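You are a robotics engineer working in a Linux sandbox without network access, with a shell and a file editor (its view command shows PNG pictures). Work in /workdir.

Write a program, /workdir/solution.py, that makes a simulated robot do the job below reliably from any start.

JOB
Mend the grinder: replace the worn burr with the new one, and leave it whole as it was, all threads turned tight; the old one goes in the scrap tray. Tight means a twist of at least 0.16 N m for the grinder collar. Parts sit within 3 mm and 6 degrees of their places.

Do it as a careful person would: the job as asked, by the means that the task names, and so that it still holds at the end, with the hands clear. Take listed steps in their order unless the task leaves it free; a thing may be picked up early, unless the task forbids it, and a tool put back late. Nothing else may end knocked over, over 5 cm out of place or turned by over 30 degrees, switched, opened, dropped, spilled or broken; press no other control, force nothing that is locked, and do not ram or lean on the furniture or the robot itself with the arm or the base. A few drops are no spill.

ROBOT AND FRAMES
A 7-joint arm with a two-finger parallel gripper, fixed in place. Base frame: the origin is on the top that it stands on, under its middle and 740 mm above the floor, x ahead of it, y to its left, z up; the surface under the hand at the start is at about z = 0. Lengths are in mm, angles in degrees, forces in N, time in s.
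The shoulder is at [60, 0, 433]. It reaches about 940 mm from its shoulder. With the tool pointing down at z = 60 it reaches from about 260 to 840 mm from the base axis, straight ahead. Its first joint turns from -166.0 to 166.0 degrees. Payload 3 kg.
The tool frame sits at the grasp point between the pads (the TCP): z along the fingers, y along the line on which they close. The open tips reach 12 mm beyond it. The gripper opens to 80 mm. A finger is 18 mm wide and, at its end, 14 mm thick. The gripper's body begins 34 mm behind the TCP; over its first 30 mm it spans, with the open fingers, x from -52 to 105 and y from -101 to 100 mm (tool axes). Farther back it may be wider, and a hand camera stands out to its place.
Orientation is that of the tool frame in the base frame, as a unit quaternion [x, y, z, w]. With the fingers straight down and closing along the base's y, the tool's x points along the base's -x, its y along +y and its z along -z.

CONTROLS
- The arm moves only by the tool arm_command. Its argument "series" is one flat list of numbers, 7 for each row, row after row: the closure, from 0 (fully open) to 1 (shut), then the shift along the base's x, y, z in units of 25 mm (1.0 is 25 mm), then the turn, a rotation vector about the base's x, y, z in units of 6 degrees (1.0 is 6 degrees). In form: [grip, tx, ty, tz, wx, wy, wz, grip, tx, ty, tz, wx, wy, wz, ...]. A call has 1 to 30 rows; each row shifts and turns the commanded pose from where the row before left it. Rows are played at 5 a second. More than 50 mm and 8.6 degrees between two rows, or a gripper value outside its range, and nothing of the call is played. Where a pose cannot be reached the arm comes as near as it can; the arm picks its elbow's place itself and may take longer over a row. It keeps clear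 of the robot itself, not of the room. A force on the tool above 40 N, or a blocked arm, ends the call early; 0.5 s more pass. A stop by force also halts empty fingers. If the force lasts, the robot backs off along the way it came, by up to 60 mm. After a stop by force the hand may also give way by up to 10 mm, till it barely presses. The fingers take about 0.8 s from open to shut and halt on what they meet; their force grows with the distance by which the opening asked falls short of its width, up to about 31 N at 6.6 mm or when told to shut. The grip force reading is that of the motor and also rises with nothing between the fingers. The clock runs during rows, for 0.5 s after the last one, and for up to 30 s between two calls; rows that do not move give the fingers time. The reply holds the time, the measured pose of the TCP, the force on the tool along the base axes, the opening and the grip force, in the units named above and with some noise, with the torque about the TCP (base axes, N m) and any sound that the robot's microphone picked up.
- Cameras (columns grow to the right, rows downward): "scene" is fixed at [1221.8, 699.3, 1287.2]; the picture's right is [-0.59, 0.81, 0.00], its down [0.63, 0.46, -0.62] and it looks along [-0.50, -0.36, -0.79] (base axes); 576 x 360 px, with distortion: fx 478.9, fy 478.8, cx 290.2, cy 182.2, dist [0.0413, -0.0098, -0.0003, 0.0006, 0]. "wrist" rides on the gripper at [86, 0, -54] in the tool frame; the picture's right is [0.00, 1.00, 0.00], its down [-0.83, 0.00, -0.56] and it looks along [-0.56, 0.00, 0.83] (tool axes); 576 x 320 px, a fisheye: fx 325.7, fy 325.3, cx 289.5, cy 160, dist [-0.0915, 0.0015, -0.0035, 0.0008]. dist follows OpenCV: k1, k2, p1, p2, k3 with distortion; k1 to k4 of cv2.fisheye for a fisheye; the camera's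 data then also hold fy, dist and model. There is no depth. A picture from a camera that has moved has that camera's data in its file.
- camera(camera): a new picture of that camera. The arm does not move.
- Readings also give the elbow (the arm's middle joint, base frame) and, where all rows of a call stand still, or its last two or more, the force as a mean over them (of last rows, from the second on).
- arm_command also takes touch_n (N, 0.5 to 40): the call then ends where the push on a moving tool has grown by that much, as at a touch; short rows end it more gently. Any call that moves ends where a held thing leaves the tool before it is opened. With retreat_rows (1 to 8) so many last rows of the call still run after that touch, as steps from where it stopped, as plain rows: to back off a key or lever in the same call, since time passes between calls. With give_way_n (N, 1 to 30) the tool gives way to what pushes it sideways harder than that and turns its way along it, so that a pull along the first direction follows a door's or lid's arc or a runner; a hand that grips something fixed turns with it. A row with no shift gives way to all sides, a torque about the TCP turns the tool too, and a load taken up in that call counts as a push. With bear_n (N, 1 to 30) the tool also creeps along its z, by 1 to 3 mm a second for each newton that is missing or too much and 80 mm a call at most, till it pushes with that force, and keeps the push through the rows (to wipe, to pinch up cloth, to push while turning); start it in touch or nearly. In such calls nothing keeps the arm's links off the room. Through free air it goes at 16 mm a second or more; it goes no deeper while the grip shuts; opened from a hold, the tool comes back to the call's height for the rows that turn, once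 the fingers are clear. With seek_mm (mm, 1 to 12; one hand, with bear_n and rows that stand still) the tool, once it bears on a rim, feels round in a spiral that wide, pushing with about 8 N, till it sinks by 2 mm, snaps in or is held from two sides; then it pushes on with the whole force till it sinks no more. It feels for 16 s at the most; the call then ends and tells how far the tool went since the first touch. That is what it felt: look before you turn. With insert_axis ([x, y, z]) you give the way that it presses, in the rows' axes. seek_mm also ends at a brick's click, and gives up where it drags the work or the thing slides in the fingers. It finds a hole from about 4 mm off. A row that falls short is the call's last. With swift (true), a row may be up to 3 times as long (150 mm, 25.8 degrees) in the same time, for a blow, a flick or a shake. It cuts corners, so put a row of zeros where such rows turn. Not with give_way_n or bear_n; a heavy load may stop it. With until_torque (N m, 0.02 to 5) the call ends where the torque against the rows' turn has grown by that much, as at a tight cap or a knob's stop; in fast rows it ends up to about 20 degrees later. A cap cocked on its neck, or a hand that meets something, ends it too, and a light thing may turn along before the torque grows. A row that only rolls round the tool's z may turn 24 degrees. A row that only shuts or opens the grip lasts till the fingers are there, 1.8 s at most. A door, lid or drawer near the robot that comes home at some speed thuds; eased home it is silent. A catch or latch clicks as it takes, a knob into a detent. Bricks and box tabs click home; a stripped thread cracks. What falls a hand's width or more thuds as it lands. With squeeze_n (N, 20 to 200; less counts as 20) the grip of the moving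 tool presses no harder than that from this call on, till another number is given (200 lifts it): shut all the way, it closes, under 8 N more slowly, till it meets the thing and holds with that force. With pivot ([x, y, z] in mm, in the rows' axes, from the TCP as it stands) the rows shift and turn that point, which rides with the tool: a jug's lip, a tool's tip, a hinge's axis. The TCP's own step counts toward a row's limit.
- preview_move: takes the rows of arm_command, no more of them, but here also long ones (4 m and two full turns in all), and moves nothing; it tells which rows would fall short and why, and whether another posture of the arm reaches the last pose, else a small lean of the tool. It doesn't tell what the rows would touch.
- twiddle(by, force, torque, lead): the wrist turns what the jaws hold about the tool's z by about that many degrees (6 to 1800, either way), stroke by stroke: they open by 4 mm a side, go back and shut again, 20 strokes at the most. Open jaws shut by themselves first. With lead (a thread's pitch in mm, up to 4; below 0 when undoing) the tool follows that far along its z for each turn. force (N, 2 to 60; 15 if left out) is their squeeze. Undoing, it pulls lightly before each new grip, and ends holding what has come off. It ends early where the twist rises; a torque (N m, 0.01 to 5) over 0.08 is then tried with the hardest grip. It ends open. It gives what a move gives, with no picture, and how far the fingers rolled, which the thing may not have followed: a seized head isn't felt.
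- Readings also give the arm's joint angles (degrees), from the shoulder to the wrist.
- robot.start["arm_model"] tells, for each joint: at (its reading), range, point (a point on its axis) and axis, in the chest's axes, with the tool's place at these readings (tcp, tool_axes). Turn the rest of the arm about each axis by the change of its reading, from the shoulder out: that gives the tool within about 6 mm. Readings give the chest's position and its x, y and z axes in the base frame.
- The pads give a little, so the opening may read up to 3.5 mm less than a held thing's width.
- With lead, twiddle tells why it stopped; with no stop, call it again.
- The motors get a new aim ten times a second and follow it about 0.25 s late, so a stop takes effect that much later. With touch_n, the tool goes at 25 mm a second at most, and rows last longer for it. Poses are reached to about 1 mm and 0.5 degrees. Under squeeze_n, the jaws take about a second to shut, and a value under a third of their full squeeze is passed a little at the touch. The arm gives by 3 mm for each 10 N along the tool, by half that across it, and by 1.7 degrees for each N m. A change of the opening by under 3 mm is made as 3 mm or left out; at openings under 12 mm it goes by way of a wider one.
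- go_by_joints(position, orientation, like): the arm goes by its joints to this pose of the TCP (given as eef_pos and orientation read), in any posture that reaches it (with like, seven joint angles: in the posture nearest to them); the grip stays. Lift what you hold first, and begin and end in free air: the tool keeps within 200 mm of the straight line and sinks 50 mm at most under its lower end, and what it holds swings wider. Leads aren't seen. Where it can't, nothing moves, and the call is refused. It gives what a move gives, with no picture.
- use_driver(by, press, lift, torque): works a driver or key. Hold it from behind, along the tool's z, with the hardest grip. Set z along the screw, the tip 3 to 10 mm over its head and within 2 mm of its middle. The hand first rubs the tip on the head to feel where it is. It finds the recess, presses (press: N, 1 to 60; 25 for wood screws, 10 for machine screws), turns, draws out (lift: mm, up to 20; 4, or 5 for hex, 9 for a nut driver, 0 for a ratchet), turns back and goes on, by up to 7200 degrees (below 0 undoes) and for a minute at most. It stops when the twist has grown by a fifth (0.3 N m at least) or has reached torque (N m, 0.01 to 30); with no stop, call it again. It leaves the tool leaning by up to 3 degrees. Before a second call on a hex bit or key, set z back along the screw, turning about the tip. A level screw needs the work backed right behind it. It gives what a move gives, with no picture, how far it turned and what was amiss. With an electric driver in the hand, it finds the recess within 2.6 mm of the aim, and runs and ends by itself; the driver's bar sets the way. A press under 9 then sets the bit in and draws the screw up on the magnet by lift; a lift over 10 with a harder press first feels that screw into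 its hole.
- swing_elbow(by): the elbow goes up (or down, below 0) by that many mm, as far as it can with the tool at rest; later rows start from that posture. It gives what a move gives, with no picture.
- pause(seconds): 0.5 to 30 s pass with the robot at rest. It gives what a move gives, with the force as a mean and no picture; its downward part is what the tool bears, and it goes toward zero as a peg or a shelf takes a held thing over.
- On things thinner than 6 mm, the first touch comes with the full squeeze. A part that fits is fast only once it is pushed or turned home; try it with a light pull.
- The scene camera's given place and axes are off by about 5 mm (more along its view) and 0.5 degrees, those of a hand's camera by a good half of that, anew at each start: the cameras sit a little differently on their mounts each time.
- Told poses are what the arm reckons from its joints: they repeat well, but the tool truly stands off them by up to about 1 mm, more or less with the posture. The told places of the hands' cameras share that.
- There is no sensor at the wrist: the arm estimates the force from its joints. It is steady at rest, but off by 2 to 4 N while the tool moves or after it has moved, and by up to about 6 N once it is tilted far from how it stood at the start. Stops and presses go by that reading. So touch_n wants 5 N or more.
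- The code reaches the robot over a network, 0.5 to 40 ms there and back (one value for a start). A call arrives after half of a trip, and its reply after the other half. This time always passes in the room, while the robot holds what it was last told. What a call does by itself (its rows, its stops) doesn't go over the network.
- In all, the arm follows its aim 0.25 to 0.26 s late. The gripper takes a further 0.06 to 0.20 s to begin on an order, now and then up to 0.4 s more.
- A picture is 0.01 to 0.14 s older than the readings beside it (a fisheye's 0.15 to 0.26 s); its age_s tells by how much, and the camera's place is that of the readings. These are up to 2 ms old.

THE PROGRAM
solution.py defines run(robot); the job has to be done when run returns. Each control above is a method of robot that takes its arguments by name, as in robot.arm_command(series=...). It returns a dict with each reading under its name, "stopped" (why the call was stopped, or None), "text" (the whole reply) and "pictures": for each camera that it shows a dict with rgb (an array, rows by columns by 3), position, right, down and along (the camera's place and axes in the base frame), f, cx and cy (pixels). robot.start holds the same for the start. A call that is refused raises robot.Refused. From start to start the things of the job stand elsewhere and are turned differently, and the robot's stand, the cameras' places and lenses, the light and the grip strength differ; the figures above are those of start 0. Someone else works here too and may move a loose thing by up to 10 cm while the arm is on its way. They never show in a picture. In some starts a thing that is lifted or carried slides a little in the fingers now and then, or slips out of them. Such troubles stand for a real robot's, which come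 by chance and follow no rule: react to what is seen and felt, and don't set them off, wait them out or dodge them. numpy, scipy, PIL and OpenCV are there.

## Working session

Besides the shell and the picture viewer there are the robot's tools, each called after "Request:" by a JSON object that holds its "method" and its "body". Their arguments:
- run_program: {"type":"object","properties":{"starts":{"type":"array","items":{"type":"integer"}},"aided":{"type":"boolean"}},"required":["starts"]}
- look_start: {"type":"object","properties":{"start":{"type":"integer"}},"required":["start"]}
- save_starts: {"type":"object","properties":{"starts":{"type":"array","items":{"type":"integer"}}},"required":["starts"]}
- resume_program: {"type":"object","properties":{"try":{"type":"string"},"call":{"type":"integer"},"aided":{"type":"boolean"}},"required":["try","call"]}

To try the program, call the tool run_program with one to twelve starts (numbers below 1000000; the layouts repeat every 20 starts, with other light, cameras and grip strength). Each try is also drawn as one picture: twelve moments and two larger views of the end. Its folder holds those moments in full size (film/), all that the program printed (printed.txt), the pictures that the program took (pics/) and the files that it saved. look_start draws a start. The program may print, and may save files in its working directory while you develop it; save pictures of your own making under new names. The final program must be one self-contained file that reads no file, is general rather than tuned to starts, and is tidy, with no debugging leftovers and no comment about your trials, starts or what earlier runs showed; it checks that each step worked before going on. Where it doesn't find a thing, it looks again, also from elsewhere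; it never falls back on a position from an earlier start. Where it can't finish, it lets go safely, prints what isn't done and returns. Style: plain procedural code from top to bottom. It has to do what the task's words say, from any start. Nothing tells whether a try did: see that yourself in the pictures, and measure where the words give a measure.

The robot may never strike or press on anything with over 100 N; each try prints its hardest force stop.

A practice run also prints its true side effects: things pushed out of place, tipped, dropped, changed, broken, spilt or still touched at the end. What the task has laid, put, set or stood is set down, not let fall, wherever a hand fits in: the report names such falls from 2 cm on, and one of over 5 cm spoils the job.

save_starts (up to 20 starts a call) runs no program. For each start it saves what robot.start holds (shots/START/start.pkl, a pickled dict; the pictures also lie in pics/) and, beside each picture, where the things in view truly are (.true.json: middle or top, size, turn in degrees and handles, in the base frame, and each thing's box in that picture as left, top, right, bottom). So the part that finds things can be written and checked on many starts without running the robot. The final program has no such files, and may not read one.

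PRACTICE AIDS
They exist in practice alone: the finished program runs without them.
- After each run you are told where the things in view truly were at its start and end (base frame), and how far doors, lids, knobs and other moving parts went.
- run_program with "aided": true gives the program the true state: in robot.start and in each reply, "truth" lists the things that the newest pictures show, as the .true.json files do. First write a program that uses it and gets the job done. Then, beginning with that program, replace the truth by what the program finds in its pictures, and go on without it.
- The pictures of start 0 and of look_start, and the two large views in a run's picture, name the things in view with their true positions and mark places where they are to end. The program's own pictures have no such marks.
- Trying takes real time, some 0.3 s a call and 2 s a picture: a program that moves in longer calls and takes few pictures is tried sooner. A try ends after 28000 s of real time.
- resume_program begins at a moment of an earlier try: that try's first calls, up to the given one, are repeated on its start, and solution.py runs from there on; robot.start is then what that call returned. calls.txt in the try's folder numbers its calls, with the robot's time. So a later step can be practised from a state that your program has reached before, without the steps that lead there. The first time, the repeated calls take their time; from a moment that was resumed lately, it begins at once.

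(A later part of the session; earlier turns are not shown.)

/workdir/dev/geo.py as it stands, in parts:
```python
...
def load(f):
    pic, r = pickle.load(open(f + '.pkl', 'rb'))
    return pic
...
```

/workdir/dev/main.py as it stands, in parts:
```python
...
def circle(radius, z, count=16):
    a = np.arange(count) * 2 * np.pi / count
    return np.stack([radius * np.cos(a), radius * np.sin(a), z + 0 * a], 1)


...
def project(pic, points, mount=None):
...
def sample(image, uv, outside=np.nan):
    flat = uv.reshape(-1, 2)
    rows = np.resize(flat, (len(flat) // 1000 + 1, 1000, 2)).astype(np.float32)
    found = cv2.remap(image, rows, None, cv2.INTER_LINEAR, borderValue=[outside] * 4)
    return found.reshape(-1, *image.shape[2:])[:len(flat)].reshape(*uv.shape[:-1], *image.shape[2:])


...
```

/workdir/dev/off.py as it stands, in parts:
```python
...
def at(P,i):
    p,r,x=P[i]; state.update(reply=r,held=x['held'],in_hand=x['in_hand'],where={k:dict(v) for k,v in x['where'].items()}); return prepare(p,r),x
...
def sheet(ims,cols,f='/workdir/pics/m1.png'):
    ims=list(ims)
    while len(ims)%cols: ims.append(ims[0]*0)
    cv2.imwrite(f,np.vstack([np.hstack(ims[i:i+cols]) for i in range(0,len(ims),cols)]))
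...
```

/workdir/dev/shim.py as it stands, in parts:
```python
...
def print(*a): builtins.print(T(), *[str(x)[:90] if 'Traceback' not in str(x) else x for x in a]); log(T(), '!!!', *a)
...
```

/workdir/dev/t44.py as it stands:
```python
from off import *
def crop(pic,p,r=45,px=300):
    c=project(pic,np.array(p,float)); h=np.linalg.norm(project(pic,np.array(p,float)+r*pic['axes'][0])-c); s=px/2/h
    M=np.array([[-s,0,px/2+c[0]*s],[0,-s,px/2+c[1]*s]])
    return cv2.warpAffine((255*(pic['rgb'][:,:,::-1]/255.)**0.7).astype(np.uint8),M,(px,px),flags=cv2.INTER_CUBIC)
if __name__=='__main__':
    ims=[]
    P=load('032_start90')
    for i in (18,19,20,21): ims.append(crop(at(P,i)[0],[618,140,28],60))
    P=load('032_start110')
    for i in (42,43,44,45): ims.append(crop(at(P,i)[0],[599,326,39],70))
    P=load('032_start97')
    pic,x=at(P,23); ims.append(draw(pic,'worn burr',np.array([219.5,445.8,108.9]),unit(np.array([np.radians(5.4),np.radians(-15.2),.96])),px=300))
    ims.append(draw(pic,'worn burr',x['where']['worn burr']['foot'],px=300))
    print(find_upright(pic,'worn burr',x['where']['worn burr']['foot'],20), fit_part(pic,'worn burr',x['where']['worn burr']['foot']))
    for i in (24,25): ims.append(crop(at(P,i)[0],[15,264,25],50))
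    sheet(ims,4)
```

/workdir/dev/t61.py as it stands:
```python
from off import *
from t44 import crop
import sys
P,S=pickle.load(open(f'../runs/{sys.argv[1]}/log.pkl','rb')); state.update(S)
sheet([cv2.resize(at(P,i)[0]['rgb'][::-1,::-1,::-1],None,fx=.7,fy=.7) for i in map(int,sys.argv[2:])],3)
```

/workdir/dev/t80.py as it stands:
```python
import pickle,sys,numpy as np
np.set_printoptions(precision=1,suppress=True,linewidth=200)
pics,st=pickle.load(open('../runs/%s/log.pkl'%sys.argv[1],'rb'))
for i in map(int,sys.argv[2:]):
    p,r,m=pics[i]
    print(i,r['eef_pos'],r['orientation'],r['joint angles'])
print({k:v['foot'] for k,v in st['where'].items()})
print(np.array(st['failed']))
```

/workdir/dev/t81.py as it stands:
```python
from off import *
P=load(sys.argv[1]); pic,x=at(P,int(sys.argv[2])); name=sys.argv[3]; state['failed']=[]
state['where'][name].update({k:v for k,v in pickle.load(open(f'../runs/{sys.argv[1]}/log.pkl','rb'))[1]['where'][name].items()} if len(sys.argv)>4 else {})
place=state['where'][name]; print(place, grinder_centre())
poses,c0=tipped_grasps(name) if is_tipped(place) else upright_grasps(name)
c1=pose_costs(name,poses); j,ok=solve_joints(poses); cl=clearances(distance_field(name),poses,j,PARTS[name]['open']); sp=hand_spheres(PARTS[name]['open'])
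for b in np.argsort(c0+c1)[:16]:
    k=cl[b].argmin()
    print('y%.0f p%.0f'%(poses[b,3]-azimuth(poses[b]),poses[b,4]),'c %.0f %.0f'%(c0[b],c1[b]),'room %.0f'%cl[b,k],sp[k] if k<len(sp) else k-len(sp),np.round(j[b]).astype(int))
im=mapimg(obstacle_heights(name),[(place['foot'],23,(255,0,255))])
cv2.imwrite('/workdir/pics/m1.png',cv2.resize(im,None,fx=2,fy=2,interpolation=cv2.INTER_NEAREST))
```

Request:
{"method": "run_program", "body": {"starts": [148,156,157,158,159,160,161,162,163,164,165,166]}}

```text
start 148: the program ran to its end; ended at 682 s after 354 calls; force stops 0; side effects: none; picture: runs/052_start148/film.png
truly, at the start (base frame, mm): new burr middle [347.0, 76.0, 12.0], turned -59.0 degrees; bean hopper middle [480.0, 90.0, 187.0], turned 0.0 degrees; hopper lid middle [480.0, 90.0, 239.0], turned 0.0 degrees; grinder collar middle [480.0, 90.0, 133.0], turned 0.0 degrees; scrap tray top [710.0, 30.0, 4.0], turned 0.0 degrees; grinder body middle [480.0, 62.0, 64.0], turned 0.0 degrees; leaflet middle [130.0, 363.0, 133.0], turned 4.0 degrees
truly, at the end (base frame, mm): bean hopper middle [479.0, 89.0, 187.0], turned 1.0 degrees; hopper lid middle [480.0, 89.0, 239.0], turned -57.0 degrees; grinder collar middle [479.0, 90.0, 133.0], turned -42.0 degrees; worn burr middle [712.0, 31.0, 16.0], turned 5.0 degrees; scrap tray top [710.0, 30.0, 4.0], turned 0.0 degrees; grinder body middle [479.0, 62.0, 64.0], turned -1.0 degrees
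[305 574s] the lid slipped out of the fingers; trying again
[353 679s] The grinder is mended.
[354 682s] real 709 s, cpu 72

start 156: the program ran to its end; ended at 620 s after 328 calls; force stops 0; side effects: none; picture: runs/052_start156/film.png
truly, at the start (base frame, mm): new burr middle [282.0, 252.0, 12.0], turned 25.0 degrees; bean hopper middle [276.0, 403.0, 187.0], turned 45.0 degrees; hopper lid middle [276.0, 403.0, 239.0], turned 45.0 degrees; grinder collar middle [276.0, 403.0, 133.0], turned 45.0 degrees; scrap tray top [481.0, 523.0, 4.0], turned 45.0 degrees; grinder body middle [295.0, 384.0, 64.0], turned 45.0 degrees
truly, at the end (base frame, mm): bean hopper middle [276.0, 403.0, 187.0], turned 49.0 degrees; hopper lid middle [276.0, 404.0, 239.0], turned 45.0 degrees; grinder collar middle [275.0, 403.0, 133.0], turned 5.0 degrees; worn burr middle [481.0, 526.0, 16.0], turned 49.0 degrees; scrap tray top [481.0, 523.0, 4.0], turned 45.0 degrees; grinder body middle [295.0, 384.0, 64.0], turned 45.0 degrees
[327 617s] The grinder is mended.
[328 620s] real 643 s, cpu 36

start 157: the program ran to its end; ended at 666 s after 348 calls; force stops 0; side effects: none; picture: runs/052_start157/film.png
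truly, at the start (base frame, mm): new burr middle [232.0, 706.0, 12.0], turned 39.0 degrees; bean hopper middle [219.0, 445.0, 187.0], turned -135.0 degrees; hopper lid middle [219.0, 445.0, 239.0], turned -135.0 degrees; grinder collar middle [219.0, 445.0, 133.0], turned -135.0 degrees; scrap tray top [14.0, 325.0, 4.0], turned -135.0 degrees
truly, at the end (base frame, mm): bean hopper middle [219.0, 445.0, 187.0], turned -131.0 degrees; hopper lid middle [220.0, 446.0, 239.0], turned -135.0 degrees; grinder collar middle [219.0, 445.0, 133.0], turned -174.0 degrees; worn burr middle [11.0, 326.0, 16.0], turned 27.0 degrees; scrap tray top [14.0, 325.0, 4.0], turned -135.0 degrees; grinder body middle [200.0, 465.0, 64.0], turned -135.0 degrees
[347 663s] The grinder is mended.
[348 666s] real 689 s, cpu 53

start 158: the program ran to its end; ended at 625 s after 307 calls; force stops 2, the hardest at 40 N; side effects: none; picture: runs/052_start158/film.png
truly, at the start (base frame, mm): new burr middle [287.0, 137.0, 12.0], turned -27.0 degrees; bean hopper middle [480.0, 90.0, 187.0], turned 0.0 degrees; hopper lid middle [480.0, 90.0, 239.0], turned 0.0 degrees; grinder collar middle [480.0, 90.0, 133.0], turned 0.0 degrees; scrap tray top [710.0, 30.0, 4.0], turned 0.0 degrees
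truly, at the end (base frame, mm): new burr middle [379.0, 150.0, 12.0], turned -20.0 degrees; pressure ring middle [709.0, 341.0, 8.0], turned 60.0 degrees; bean hopper middle [590.0, 421.0, 44.0], turned 162.0 degrees; hopper lid middle [670.0, 241.0, 15.0], turned -6.0 degrees; grinder collar middle [770.0, 160.0, 24.0], turned 6.0 degrees; worn burr middle [714.0, 31.0, 16.0], turned 6.0 degrees; scrap tray top [710.0, 30.0, 4.0], turned 0.0 degrees; grinder body middle [480.0, 62.0, 64.0], turned 0.0 degrees; leaflet middle [224.0, 356.0, 133.0], turned -11.0 degrees; scrap tray middle [710.0, 30.0, 14.0], turned 0.0 degrees
[198 355s] the fingers did not close on the new burr; trying again
[216 406s] the fingers met something beside the new burr; trying again
[227 428s] the hand did not get through; trying again
[239 455s] the hand did not get through; trying again
[248 478s] the hand did not get through; trying again
[261 511s] the fingers met something beside the new burr; trying again
[272 534s] the hand did not get through; trying again
[283 565s] the hand did not get through; trying again
[293 594s] the hand did not get through; trying again
[305 620s] the hand did not get through; trying again
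[306 622s] Giving up: the hand did not get through. Not done: put in the new burr, put back the ring, put back the collar, tighten the collar, put back 
[307 625s] real 526 s, cpu 36

start 159: the program ran to its end; ended at 739 s after 373 calls; force stops 0; side effects: none; picture: runs/052_start159/film.png
truly, at the start (base frame, mm): new burr middle [290.0, 205.0, 12.0], turned 84.0 degrees; bean hopper middle [276.0, 403.0, 187.0], turned 45.0 degrees; hopper lid middle [276.0, 403.0, 239.0], turned 45.0 degrees; grinder collar middle [276.0, 403.0, 133.0], turned 45.0 degrees; scrap tray top [481.0, 523.0, 4.0], turned 45.0 degrees; leaflet middle [-168.0, 387.0, 133.0], turned 37.0 degrees
truly, at the end (base frame, mm): bean hopper middle [276.0, 402.0, 187.0], turned 48.0 degrees; hopper lid middle [276.0, 403.0, 239.0], turned -101.0 degrees; grinder collar middle [276.0, 403.0, 133.0], turned 4.0 degrees; worn burr middle [481.0, 526.0, 16.0], turned 50.0 degrees; scrap tray top [481.0, 523.0, 4.0], turned 45.0 degrees; grinder body middle [295.0, 383.0, 64.0], turned 44.0 degrees
[304 592s] the lid slipped out of the fingers; trying again
[372 735s] The grinder is mended.
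[373 739s] real 765 s, cpu 79

start 160: the program ran to its end; ended at 709 s after 365 calls; force stops 0; side effects: none; picture: runs/052_start160/film.png
truly, at the start (base frame, mm): new burr middle [598.0, 260.0, 12.0], turned 89.0 degrees; bean hopper middle [470.0, 160.0, 187.0], turned 180.0 degrees; hopper lid middle [470.0, 160.0, 239.0], turned 180.0 degrees; grinder collar middle [470.0, 160.0, 133.0], turned 180.0 degrees; scrap tray top [240.0, 220.0, 4.0], turned 180.0 degrees
truly, at the end (base frame, mm): bean hopper middle [469.0, 159.0, 187.0], turned -178.0 degrees; hopper lid middle [470.0, 160.0, 239.0], turned 180.0 degrees; grinder collar middle [470.0, 160.0, 133.0], turned 129.0 degrees; worn burr middle [244.0, 215.0, 16.0], turned -47.0 degrees; scrap tray top [240.0, 220.0, 4.0], turned -180.0 degrees; grinder body middle [470.0, 187.0, 64.0], turned 180.0 degrees
[364 705s] The grinder is mended.
[365 709s] real 750 s, cpu 79

start 161: the program ran to its end; ended at 644 s after 341 calls; force stops 0; side effects: none; picture: runs/052_start161/film.png
truly, at the start (base frame, mm): new burr middle [269.0, 221.0, 12.0], turned -95.0 degrees; bean hopper middle [276.0, 403.0, 187.0], turned 45.0 degrees; hopper lid middle [276.0, 403.0, 239.0], turned 45.0 degrees; grinder collar middle [276.0, 403.0, 133.0], turned 45.0 degrees; scrap tray top [481.0, 523.0, 4.0], turned 45.0 degrees
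truly, at the end (base frame, mm): bean hopper middle [275.0, 402.0, 187.0], turned 48.0 degrees; hopper lid middle [275.0, 403.0, 239.0], turned 45.0 degrees; grinder collar middle [276.0, 403.0, 133.0], turned 5.0 degrees; worn burr middle [481.0, 527.0, 16.0], turned 50.0 degrees; scrap tray top [481.0, 524.0, 4.0], turned 45.0 degrees; grinder body middle [295.0, 383.0, 64.0], turned 44.0 degrees; leaflet middle [-2.0, 464.0, 133.0], turned 45.0 degrees
[340 641s] The grinder is mended.
[341 644s] real 663 s, cpu 38

start 162: the program ran to its end; ended at 623 s after 320 calls; force stops 0; side effects: none; picture: runs/052_start162/film.png
truly, at the start (base frame, mm): new burr middle [181.0, -229.0, 12.0], turned -10.0 degrees; bean hopper middle [403.0, -276.0, 187.0], turned -45.0 degrees; hopper lid middle [403.0, -276.0, 239.0], turned -45.0 degrees; grinder collar middle [403.0, -276.0, 133.0], turned -45.0 degrees; scrap tray top [523.0, -481.0, 4.0], turned -45.0 degrees
truly, at the end (base frame, mm): bean hopper middle [402.0, -276.0, 187.0], turned -43.0 degrees; hopper lid middle [403.0, -276.0, 239.0], turned -45.0 degrees; grinder collar middle [403.0, -276.0, 133.0], turned -102.0 degrees; worn burr middle [527.0, -481.0, 16.0], turned -37.0 degrees; scrap tray top [523.0, -481.0, 4.0], turned -45.0 degrees; grinder body middle [384.0, -295.0, 64.0], turned -45.0 degrees
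[319 620s] The grinder is mended.
[320 623s] real 647 s, cpu 35

start 163: the program ran to its end; ended at 682 s after 372 calls; force stops 0; side effects: none; picture: runs/052_start163/film.png
truly, at the start (base frame, mm): new burr middle [321.0, 740.0, 12.0], turned 119.0 degrees; bean hopper middle [219.0, 445.0, 187.0], turned -135.0 degrees; hopper lid middle [219.0, 445.0, 239.0], turned -135.0 degrees; grinder collar middle [219.0, 445.0, 133.0], turned -135.0 degrees; scrap tray top [14.0, 325.0, 4.0], turned -135.0 degrees
truly, at the end (base frame, mm): bean hopper middle [219.0, 445.0, 187.0], turned -133.0 degrees; hopper lid middle [220.0, 446.0, 239.0], turned -135.0 degrees; grinder collar middle [219.0, 445.0, 133.0], turned 166.0 degrees; worn burr middle [13.0, 324.0, 16.0], turned 23.0 degrees; scrap tray top [14.0, 325.0, 4.0], turned -135.0 degrees; grinder body middle [200.0, 465.0, 64.0], turned -135.0 degrees
[371 679s] The grinder is mended.
[372 682s] real 714 s, cpu 41

start 164: the program ran to its end; ended at 707 s after 396 calls; force stops 0; side effects: none; picture: runs/052_start164/film.png
truly, at the start (base frame, mm): new burr middle [206.0, 287.0, 12.0], turned -25.0 degrees; bean hopper middle [276.0, 403.0, 187.0], turned 45.0 degrees; hopper lid middle [276.0, 403.0, 239.0], turned 45.0 degrees; grinder collar middle [276.0, 403.0, 133.0], turned 45.0 degrees; scrap tray top [481.0, 523.0, 4.0], turned 45.0 degrees
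truly, at the end (base frame, mm): bean hopper middle [276.0, 403.0, 187.0], turned 47.0 degrees; hopper lid middle [276.0, 404.0, 239.0], turned 45.0 degrees; grinder collar middle [276.0, 403.0, 133.0], turned 4.0 degrees; worn burr middle [482.0, 526.0, 16.0], turned 49.0 degrees; scrap tray top [481.0, 524.0, 4.0], turned 45.0 degrees; grinder body middle [295.0, 383.0, 64.0], turned 44.0 degrees
[200 337s] the fingers did not close on the new burr; trying again
[395 703s] The grinder is mended.
[396 707s] real 729 s, cpu 44

start 165: the program ran to its end; ended at 638 s after 340 calls; force stops 0; side effects: none; picture: runs/052_start165/film.png
truly, at the start (base frame, mm): new burr middle [253.0, 232.0, 12.0], turned 18.0 degrees; bean hopper middle [276.0, 403.0, 187.0], turned 45.0 degrees; hopper lid middle [276.0, 403.0, 239.0], turned 45.0 degrees; grinder collar middle [276.0, 403.0, 133.0], turned 45.0 degrees; scrap tray top [481.0, 523.0, 4.0], turned 45.0 degrees; grinder body middle [295.0, 384.0, 64.0], turned 45.0 degrees
truly, at the end (base frame, mm): bean hopper middle [276.0, 402.0, 187.0], turned 48.0 degrees; hopper lid middle [277.0, 403.0, 239.0], turned 45.0 degrees; grinder collar middle [276.0, 403.0, 133.0], turned 5.0 degrees; worn burr middle [481.0, 525.0, 16.0], turned 50.0 degrees; scrap tray top [481.0, 524.0, 4.0], turned 45.0 degrees; grinder body middle [295.0, 383.0, 64.0], turned 45.0 degrees
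[216 377s] the fingers met something beside the ring; trying again
[339 634s] The grinder is mended.
[340 638s] real 648 s, cpu 36

start 166: the program ran to its end; ended at 714 s after 372 calls; force stops 0; side effects: none; picture: runs/052_start166/film.png
truly, at the start (base frame, mm): new burr middle [287.0, 216.0, 12.0], turned -83.0 degrees; bean hopper middle [311.0, 368.0, 187.0], turned 45.0 degrees; hopper lid middle [311.0, 368.0, 239.0], turned 45.0 degrees; grinder collar middle [311.0, 368.0, 133.0], turned 45.0 degrees; scrap tray top [516.0, 488.0, 4.0], turned 45.0 degrees
truly, at the end (base frame, mm): bean hopper middle [311.0, 367.0, 187.0], turned 46.0 degrees; hopper lid middle [311.0, 368.0, 239.0], turned 45.0 degrees; grinder collar middle [311.0, 368.0, 133.0], turned 4.0 degrees; worn burr middle [517.0, 491.0, 16.0], turned 52.0 degrees; scrap tray top [516.0, 488.0, 4.0], turned 45.0 degrees; grinder body middle [330.0, 348.0, 64.0], turned 44.0 degrees
[223 389s] the fingers did not close on the ring; trying again
[371 711s] The grinder is mended.
[372 714s] real 709 s, cpu 41
```

```bash
cd /workdir/dev; grep -v straighten ../runs/052_start158/log.txt | cut -c1-170 | sed 's/  */ /g' | tail -42; python3 t80.py 052_start158 | tail -10
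```

```text
[193 347s] pic 29 see new burr [288. 135.9 0. ] lean [0. 0.] m 0.70 
[198 355s] !!! the fingers did not close on the new burr; trying again
[202 363s] pic 30 see seat [480.1 88.9 105. ] lean [0. 0.] m 0.85 
[206 375s] pic 31 see new burr [379.6 149.3 0. ] lean [0. 0.] m 0.72 
[212 391s] pic 32 see new burr [379.8 148.8 0. ] lean [0. 0.] m 0.64 
[216 406s] stop {'step': 4, 'touch_n': 7} [ 0. 0. 28.4 0.1 -0.2 0.1]
[216 406s] !!! the fingers met something beside the new burr; trying again
[221 414s] pic 33 see seat [480. 88.7 105. ] lean [0. 0.] m 0.87 
[225 423s] pic 34 see new burr [379.3 149.1 0. ] lean [0. 0.] m 0.75 
 [227 424s] arm_command [379.4, 149.2, 67.7] op 61.9 F [1.2, -0.5, -1.3] ['stopped in row 17: the force on the tool passed its limit at 40 N (the readings are from aft
[227 428s] stop {'rest': 1, 'step': 5, 'touch_n': 12} [ 0.1 0.1 7.2 -0.1 -0.1 -0.2]
[227 428s] !!! the hand did not get through; trying again
[231 434s] pic 35 see seat [480. 88.5 105. ] lean [0. 0.] m 0.86 
[235 444s] pic 36 see new burr [379.6 148.6 0. ] lean [0. 0.] m 0.72 
[239 455s] stop {'rest': 1, 'step': 5, 'touch_n': 12} [ 0.3 -0.9 11.4 -0.1 -0.3 0. ]
[239 455s] !!! the hand did not get through; trying again
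[243 465s] pic 37 see seat [480.4 89. 105. ] lean [0. 0.] m 0.86 
[246 472s] pic 38 see new burr [379.5 149.2 0. ] lean [0. 0.] m 0.71 
[248 478s] stop {'rest': 1, 'step': 5, 'touch_n': 12} [ 0.6 -0.3 7. 0.1 0.4 -0.3]
[248 478s] !!! the hand did not get through; trying again
[252 483s] pic 39 see seat [480. 88.9 105. ] lean [0. 0.] m 0.87 
[257 496s] pic 40 see new burr [380.8 148.1 0. ] lean [0. 0.] m 0.67 
[261 511s] stop {'step': 4, 'touch_n': 7} [-0.2 -0.4 28.6 -0.1 0.1 0.6]
[261 511s] !!! the fingers met something beside the new burr; trying again
[266 520s] pic 41 see seat [480. 88.5 105. ] lean [0. 0.] m 0.86 
[270 528s] pic 42 see new burr [379.5 149. 0. ] lean [0. 0.] m 0.72 
 [272 530s] arm_command [380.2, 148.8, 67.5] op 61.9 F [0.6, 0.3, -0.1] ['stopped in row 17: the force on the tool passed its limit at 40 N (the readings are from afte
[272 534s] stop {'rest': 1, 'step': 5, 'touch_n': 12} [ 0.7 -0.2 7. -0.1 0.2 -0.1]
[272 534s] !!! the hand did not get through; trying again
[276 539s] pic 43 see seat [480.1 88.8 105. ] lean [0. 0.] m 0.85 
[280 554s] pic 44 see new burr [379.4 148.8 0. ] lean [0. 0.] m 0.71 
[283 565s] stop {'rest': 1, 'step': 5, 'touch_n': 12} [ 0.5 0. 11.2 0.2 -0.5 0.3]
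[283 565s] !!! the hand did not get through; trying again
[289 577s] pic 45 see seat [480.3 88.6 105. ] lean [0. 0.] m 0.86 
[293 594s] stop {'rest': 1, 'step': 5, 'touch_n': 12} [0.1 0.5 3.2 0.2 0.2 0.7]
[293 594s] !!! the hand did not get through; trying again
[299 606s] pic 46 see seat [480.2 89.1 105. ] lean [0. 0.] m 0.84 
[303 614s] pic 47 see new burr [379.6 149.1 0. ] lean [0. 0.] m 0.74 
[305 620s] stop {'rest': 1, 'step': 5, 'touch_n': 12} [ 0.7 0.2 7.2 -0. 0.1 -0.1]
[305 620s] !!! the hand did not get through; trying again
[306 622s] !!! Giving up: the hand did not get through. Not done: put in the new burr, put back the ring, put back the collar, tighten the collar, put back the hopper, pu
[307 625s] !!! real 526 s, cpu 36
[[288.  135.9  28.5  57.1   0.    0. ]
 [379.8 148.8  28.5 -35.1   0.    0. ]
 [379.3 149.1  28.5 100.    0.    0. ]
 [379.6 148.6  29.8 -35.1  12.    0. ]
 [379.5 149.2  28.5 100.    0.    0. ]
 [380.8 148.1  28.5 -35.2   0.    0. ]
 [379.5 149.   28.5 100.    0.    0. ]
 [379.4 148.8  29.8 -50.   12.    0. ]
 [379.4 148.8  29.8 -65.   12.   -0. ]
 [379.6 149.1  28.5 100.    0.    0. ]]
```

```bash
cd /workdir/dev; python3 t81.py 052_start158 32 "new burr"; cp ../pics/m1.png ../pics/m2.png; python3 t61.py 052_start158 1 2 3 31 32 34; python3 -c "
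import pickle;print(pickle.load(open('../shots/0/start.pkl','rb'))['arm_model'])"
```

```text
{'foot': array([379.6, 149.3,   0. ]), 'axis': array([0., 0., 1.]), 'yaw': np.float64(57.055691623980856), 'fell': False, 'lost': False, 'match': np.float64(0.7158560148641543)} [480.1  88.9   0. ]
y-60 p12 c 26 316 room -23 1 [  3  39  15 150  -1   0  51]
y-60 p0 c 6 336 room -24 1 [ 25  39   0 153   0 -12  60]
y-75 p12 c 26 328 room -20 [-52.  35. -43.   0.] [ -1  40  17 151  -3  -4  65]
y75 p0 c 4 351 room -24 1 [ 25  39   0 153   0 -12 -75]
y-75 p0 c 6 366 room -24 1 [ 25  39   0 153   0 -12  75]
y-90 p12 c 27 364 room -18 [ 99.  35. -50.   0.] [ -2  41  17 153  -4  -9  80]
y75 p-12 c 24 369 room -20 [  24. -100.  -37.    0.] [ -2  42  16 154  -6 -14 -84]
y90 p0 c 5 393 room -27 [ 99. -35. -50.   0.] [ 25  39   0 153   0 -12 -90]
y-60 p24 c 32 395 room -21 1 [-12  41  24 146   4  13  40]
y-30 p0 c 5 423 room -24 1 [ 25  39   0 153   0 -12  30]
y-15 p0 c 4 439 room -24 [-30. 100. -37.   0.] [ 25  39   0 153   0 -12  15]
y-105 p0 c 7 440 room -24 1 [ 25  39   0 153   0 -12 105]
y105 p0 c 5 446 room -32 [ 99. -35. -50.   0.] [  25   39    0  153    0  -12 -105]
y-30 p-12 c 25 427 room -26 [ -4. 100. -34.   0.] [ 39  44  -7 156   5 -29  34]
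y120 p0 c 6 451 room -29 [ 99.   0. -50.   0.] [  25   39    0  153    0  -12 -120]
y150 p12 c 27 432 room -26 [  -4. -100.  -34.    0.] [  39   44   -7  156    5  -29 -146]
{'at': [43.32, -37.36, 1.99, 154.84, 1.35, 62.61, 44.28], 'range': [[-164.0, 164.0], [-99.0, 99.0], [-164.0, 164.0], [6.0, 174.0], [-164.0, 164.0], [-33.0, 179.0], [-209.0, 119.0]], 'point': [[60.0, 0.0, 0.0], [60.0, 0.0, 0.0], [-79.5, -131.6, 251.2], [-33.8, -84.5, 301.2], [236.0, 181.3, 197.1], [236.0, 181.3, 197.1], [298.9, 242.6, 90.0]], 'axis': [[0.0, 0.0, 1.0], [-0.6861, 0.7275, 0.0], [-0.4414, -0.4163, 0.7949], [-0.7058, 0.7081, -0.0211], [0.6351, 0.6193, -0.4617], [-0.6982, 0.7159, -0.0002], [-0.0011, -0.0014, -1.0]], 'slides': [False, False, False, False, False, False, False], 'tcp': [298.7, 242.4, -10.0], 'tool_axes': [[-1.0, -0.0001, 0.0012], [-0.0001, 1.0, -0.0014], [-0.0011, -0.0014, -1.0]]}
```

View /workdir/pics/m1.png

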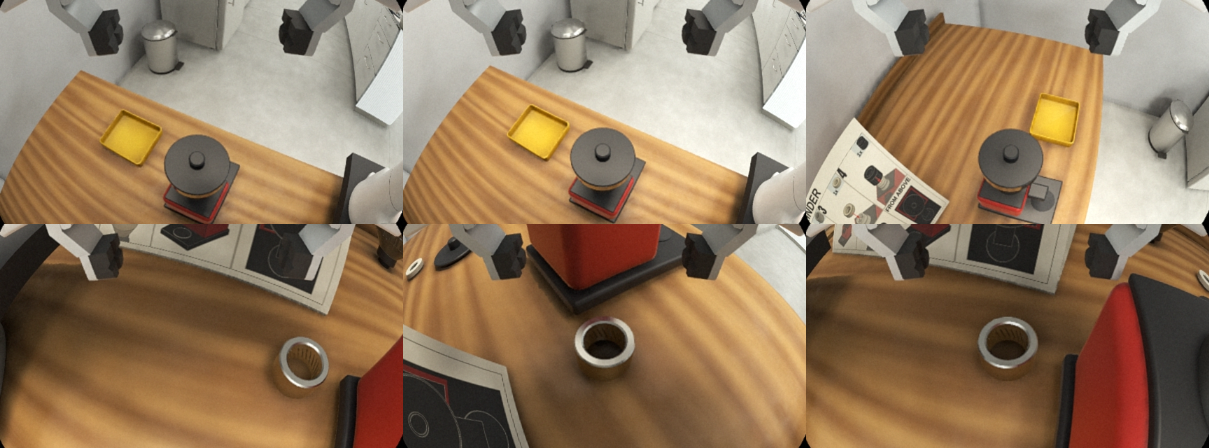

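View /workdir/pics/m2.png

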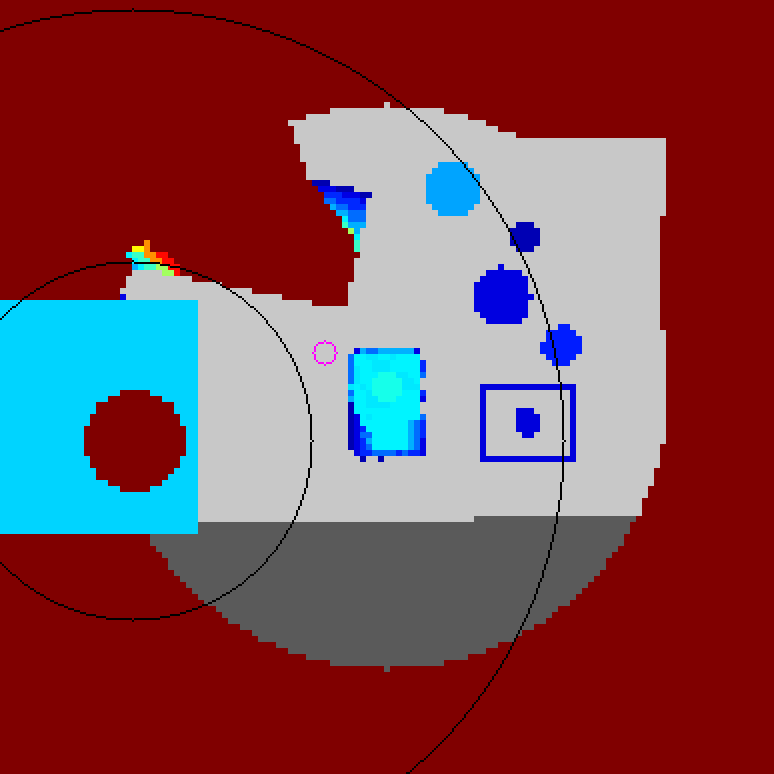

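```bash
cd /workdir; ls shots | tr '\n' ' '; ls shots/18 shots/18/pics; python3 - <<'E'
import json,glob
for f in glob.glob('shots/18/pics/*scene*.true.json'):
    T=json.load(open(f)); T=T if isinstance(T,list) else T.get('things',T)
    for t in T: print(t)
for s in range(20):
    for f in glob.glob(f'shots/{s}/pics/*scene*.true.json'):
        T=json.load(open(f)); T=T if isinstance(T,list) else T.get('things',T)
        print(s,[(t['name'][:7],t.get('centre'),t.get('size'),t.get('turn',t.get('yaw'))) for t in T if t['name'] in('leaflet','grinder body')])
E
```

```text
0 1 10 11 12 13 14 15 16 17 18 19 2 3 4 5 6 7 8 9 shots/18:
pics
start.pkl

shots/18/pics:
000_scene.json
000_scene.png
000_scene.true.json
000_wrist.json
000_wrist.png
000_wrist.true.json
{'name': 'new burr', 'centre': [287.0, 137.0, 12.0], 'size': [42.0, 42.0, 24.0], 'yaw': -27.0, 'tilt': 0, 'foot_top_z': [0.0, 24.0], 'box': [263, 156, 278, 173]}
{'name': 'bean hopper', 'centre': [480.0, 90.0, 187.0], 'size': [92.0, 92.0, 88.0], 'yaw': 0.0, 'tilt': 0, 'foot_top_z': [143.0, 231.0], 'box': [296, 160, 337, 186]}
{'name': 'hopper lid', 'centre': [480.0, 90.0, 239.0], 'size': [94.0, 94.0, 29.0], 'yaw': 0.0, 'tilt': 0, 'foot_top_z': [224.0, 253.0], 'box': [296, 140, 339, 172]}
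{'name': 'grinder collar', 'centre': [480.0, 90.0, 133.0], 'size': [58.0, 58.0, 47.0], 'yaw': 0.0, 'tilt': 0, 'foot_top_z': [109.0, 156.0], 'box': [302, 175, 327, 200]}
{'name': 'scrap tray', 'top': [710.0, 30.0, 4.0], 'size': [134.0, 114.0], 'yaw': 0.0}
{'name': 'grinder body', 'centre': [480.0, 62.0, 64.0], 'size': [120.0, 175.0, 128.0], 'yaw': 0.0, 'tilt': 0, 'foot_top_z': [0.0, 128.0], 'box': [266, 177, 345, 257]}
0 [('grinder', [470.0, 188.0, 64.0], [120.0, 175.0, 128.0], -180.0)]
1 []
2 []
3 [('grinder', [200.0, 465.0, 64.0], [120.0, 175.0, 128.0], -135.0)]
4 []
5 [('leaflet', [-49.0, 502.0, 133.0], [420.0, 193.0, 265.0], 44.0)]
6 [('leaflet', [-50.0, 418.0, 133.0], [420.0, 193.0, 265.0], 39.0)]
7 [('leaflet', [-3.0, 467.0, 133.0], [420.0, 193.0, 265.0], 34.0)]
8 [('grinder', [480.0, 62.0, 64.0], [120.0, 175.0, 128.0], 0.0)]
9 [('grinder', [465.0, -200.0, 64.0], [120.0, 175.0, 128.0], 135.0), ('leaflet', [413.0, -596.0, 133.0], [420.0, 193.0, 265.0], 141.0)]
10 [('grinder', [430.0, 63.0, 64.0], [120.0, 175.0, 128.0], 0.0)]
11 [('grinder', [420.0, 238.0, 64.0], [120.0, 175.0, 128.0], -180.0)]
12 [('leaflet', [279.0, 392.0, 133.0], [420.0, 193.0, 265.0], 4.0)]
13 []
14 [('grinder', [420.0, 238.0, 64.0], [120.0, 175.0, 128.0], -180.0)]
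15 [('leaflet', [343.0, 120.0, 133.0], [420.0, 193.0, 265.0], -55.0), ('grinder', [384.0, -295.0, 64.0], [120.0, 175.0, 128.0], -45.0)]
16 [('grinder', [295.0, 384.0, 64.0], [120.0, 175.0, 128.0], 45.0)]
17 []
18 [('grinder', [480.0, 62.0, 64.0], [120.0, 175.0, 128.0], 0.0)]
19 [('grinder', [295.0, 384.0, 64.0], [120.0, 175.0, 128.0], 45.0)]
```

```bash
cd /workdir/dev; cat > t88.py <<'E'
from off import *
P=load('052_start158'); G=np.array([480,89.5,0]); ims=[]
def box(c,h,z0,z1,yaw=0):
    R=Rotation.from_euler('z',yaw,degrees=True); q=np.array([[-1,-1],[1,-1],[1,1],[-1,1],[-1,-1]])*h
    L=[np.linspace([*a,z],[*b,z],30) for z in (z0,z1) for a,b in zip(q,q[1:])]+[np.linspace([*a,z0],[*a,z1],20) for a in q]
    return R.apply(np.vstack(L))+c
R=Rotation.from_euler('z',-11,degrees=True); q=np.array([[-210,-96.5,1],[210,-96.5,1],[210,43,265],[-210,43,265],[-210,-96.5,1]])
leaf=R.apply(np.vstack([np.linspace(a,b,80) for a,b in zip(q,q[1:])]))+[224,356,0]
W=np.vstack([box(G+[0,-27.5,0],[60,87.5],0,14),box(G,[50,50],14,100),box(G,[47,47],100,105),box(G+[0,-65,0],[18,15],55,80),leaf])
for i in (3,4,31,34):
    pic=at(P,i)[0]; im=cv2.resize((255*(pic['rgb'][:,:,::-1]/255.)**0.7).astype(np.uint8),None,fx=1.5,fy=1.5,interpolation=cv2.INTER_CUBIC)
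    for p in (project(pic,W)+.5)*1.5-.5: cv2.circle(im,(int(p[0]*8),int(p[1]*8)),7,(0,255,0),-1,cv2.LINE_AA,3)
    ims.append(im[::-1,::-1])
sheet(ims,2)
E
python3 t88.py
```

```text
(no output)
```

View /workdir/pics/m1.png

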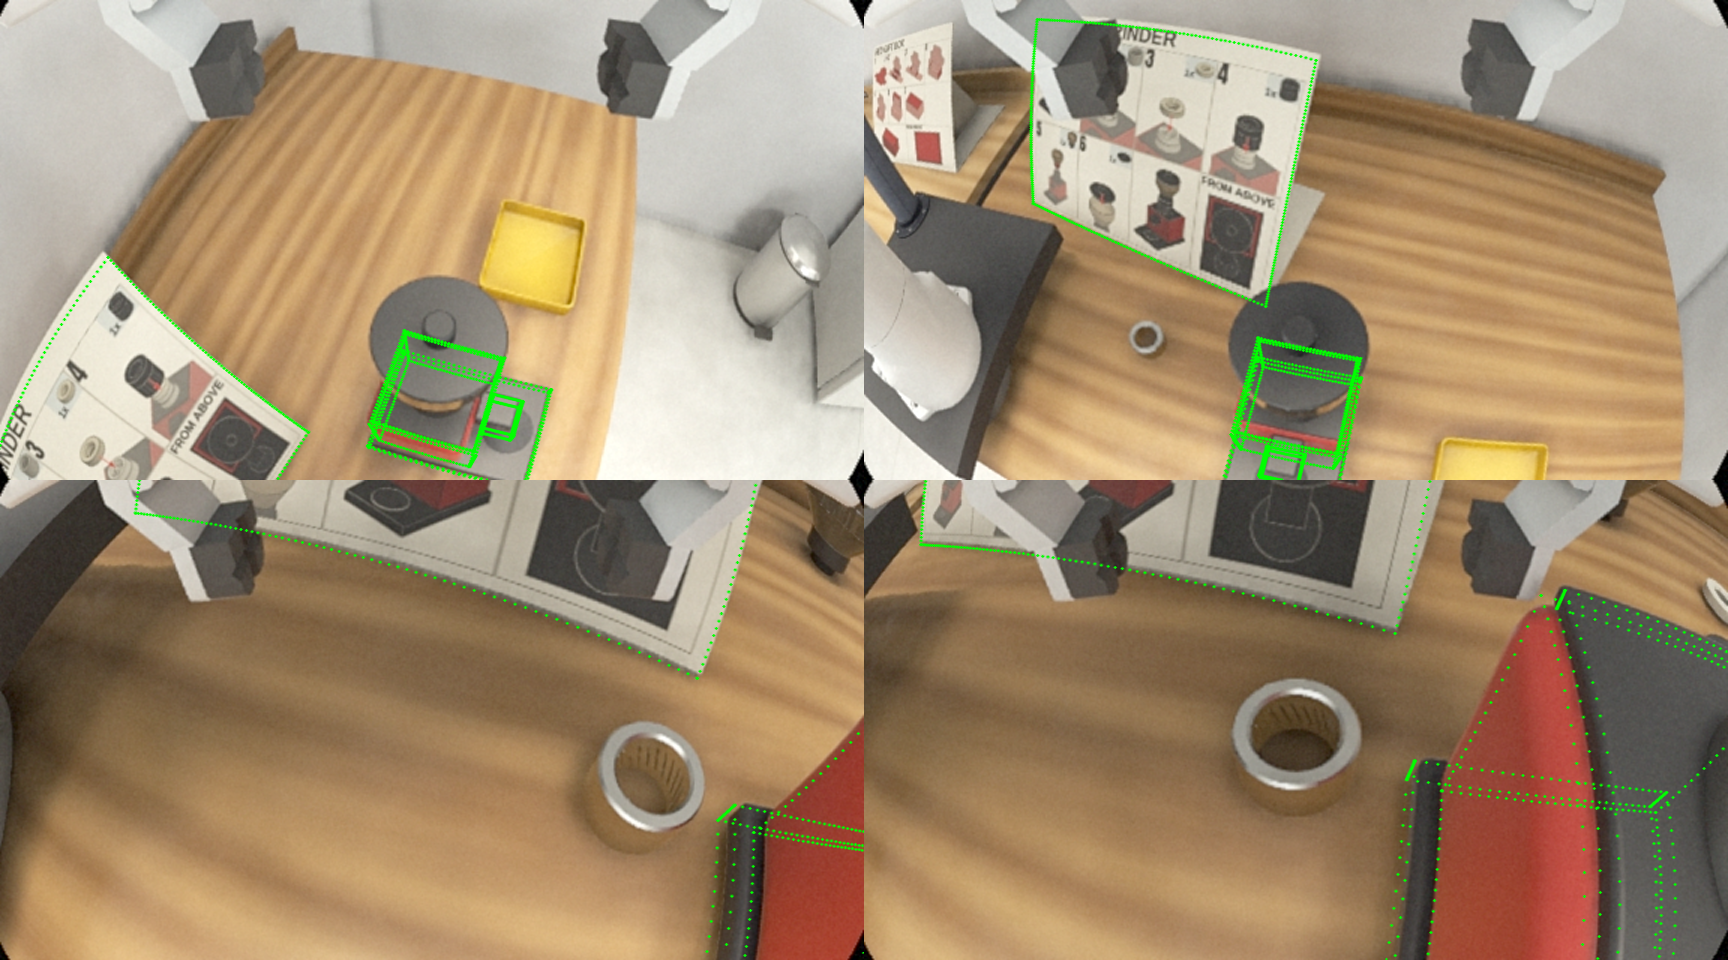

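```bash
cd /workdir/dev; cat > t89.py <<'E'
from off import *
P=load('050_start7'); G=np.array([311,368,0]); ims=[]
R=Rotation.from_euler('z',45,degrees=True)
def box(c,h,z0,z1):
    q=np.array([[-1,-1],[1,-1],[1,1],[-1,1],[-1,-1]])*h
    L=[np.linspace([*a,z],[*b,z],20) for z in (z0,z1) for a,b in zip(q,q[1:])]+[np.linspace([*a,z0],[*a,z1],12) for a in q]
    return R.apply(np.vstack(L)+c)+G
W=np.vstack([box([0,-27.5,0],[60,87.5],0,16),box([0,0,0],[50,50],16,105),box([0,-66,0],[18,16],55,80)])
for i in (24,26,27,29):
    pic=at(P,i)[0]; uv=project(pic,W); c=(uv.min(0)+uv.max(0))/2; s=560/np.ptp(uv,axis=0).max(); M=np.array([[-s,0,300+c[0]*s],[0,-s,300+c[1]*s]])
    im=cv2.warpAffine((255*(pic['rgb'][:,:,::-1]/255.)**0.6).astype(np.uint8),M,(600,600),flags=cv2.INTER_CUBIC)
    for p in uv@M[:,:2].T+M[:,2]: cv2.circle(im,(int(p[0]*8),int(p[1]*8)),7,(0,255,0),-1,cv2.LINE_AA,3)
    ims.append(im)
sheet(ims[1:],3)
pic=at(P,4)[0]
P=load('052_start158'); pic=at(P,4)[0]
Rl=Rotation.from_euler('z',-11,degrees=True)
for up in (4,10,16,25,40):
    pts=Rl.apply(np.linspace([-200,-96.5+up/2,up*.87],[200,-96.5+up/2,up*.87],40))+[224,356,0]
    t=sample(pic['tint'],project(pic,pts)); print(up,np.percentile(t[:,0]+t[:,1],[10,50,90]),np.percentile(t[:,2],[10,50,90]))
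E
python3 t89.py
```

```text
4 [-1.3 -1.1 -1. ] [0.3 0.4 0.5]
10 [-1.5 -1.4 -1.4] [0.7 0.8 0.9]
16 [-1.5 -1.5 -1.4] [-0.3  0.9  1. ]
25 [-1.6 -1.5 -1.4] [-1.9  0.8  1.1]
40 [-1.6 -1.5 -0.9] [-2.   0.4  1.2]
```

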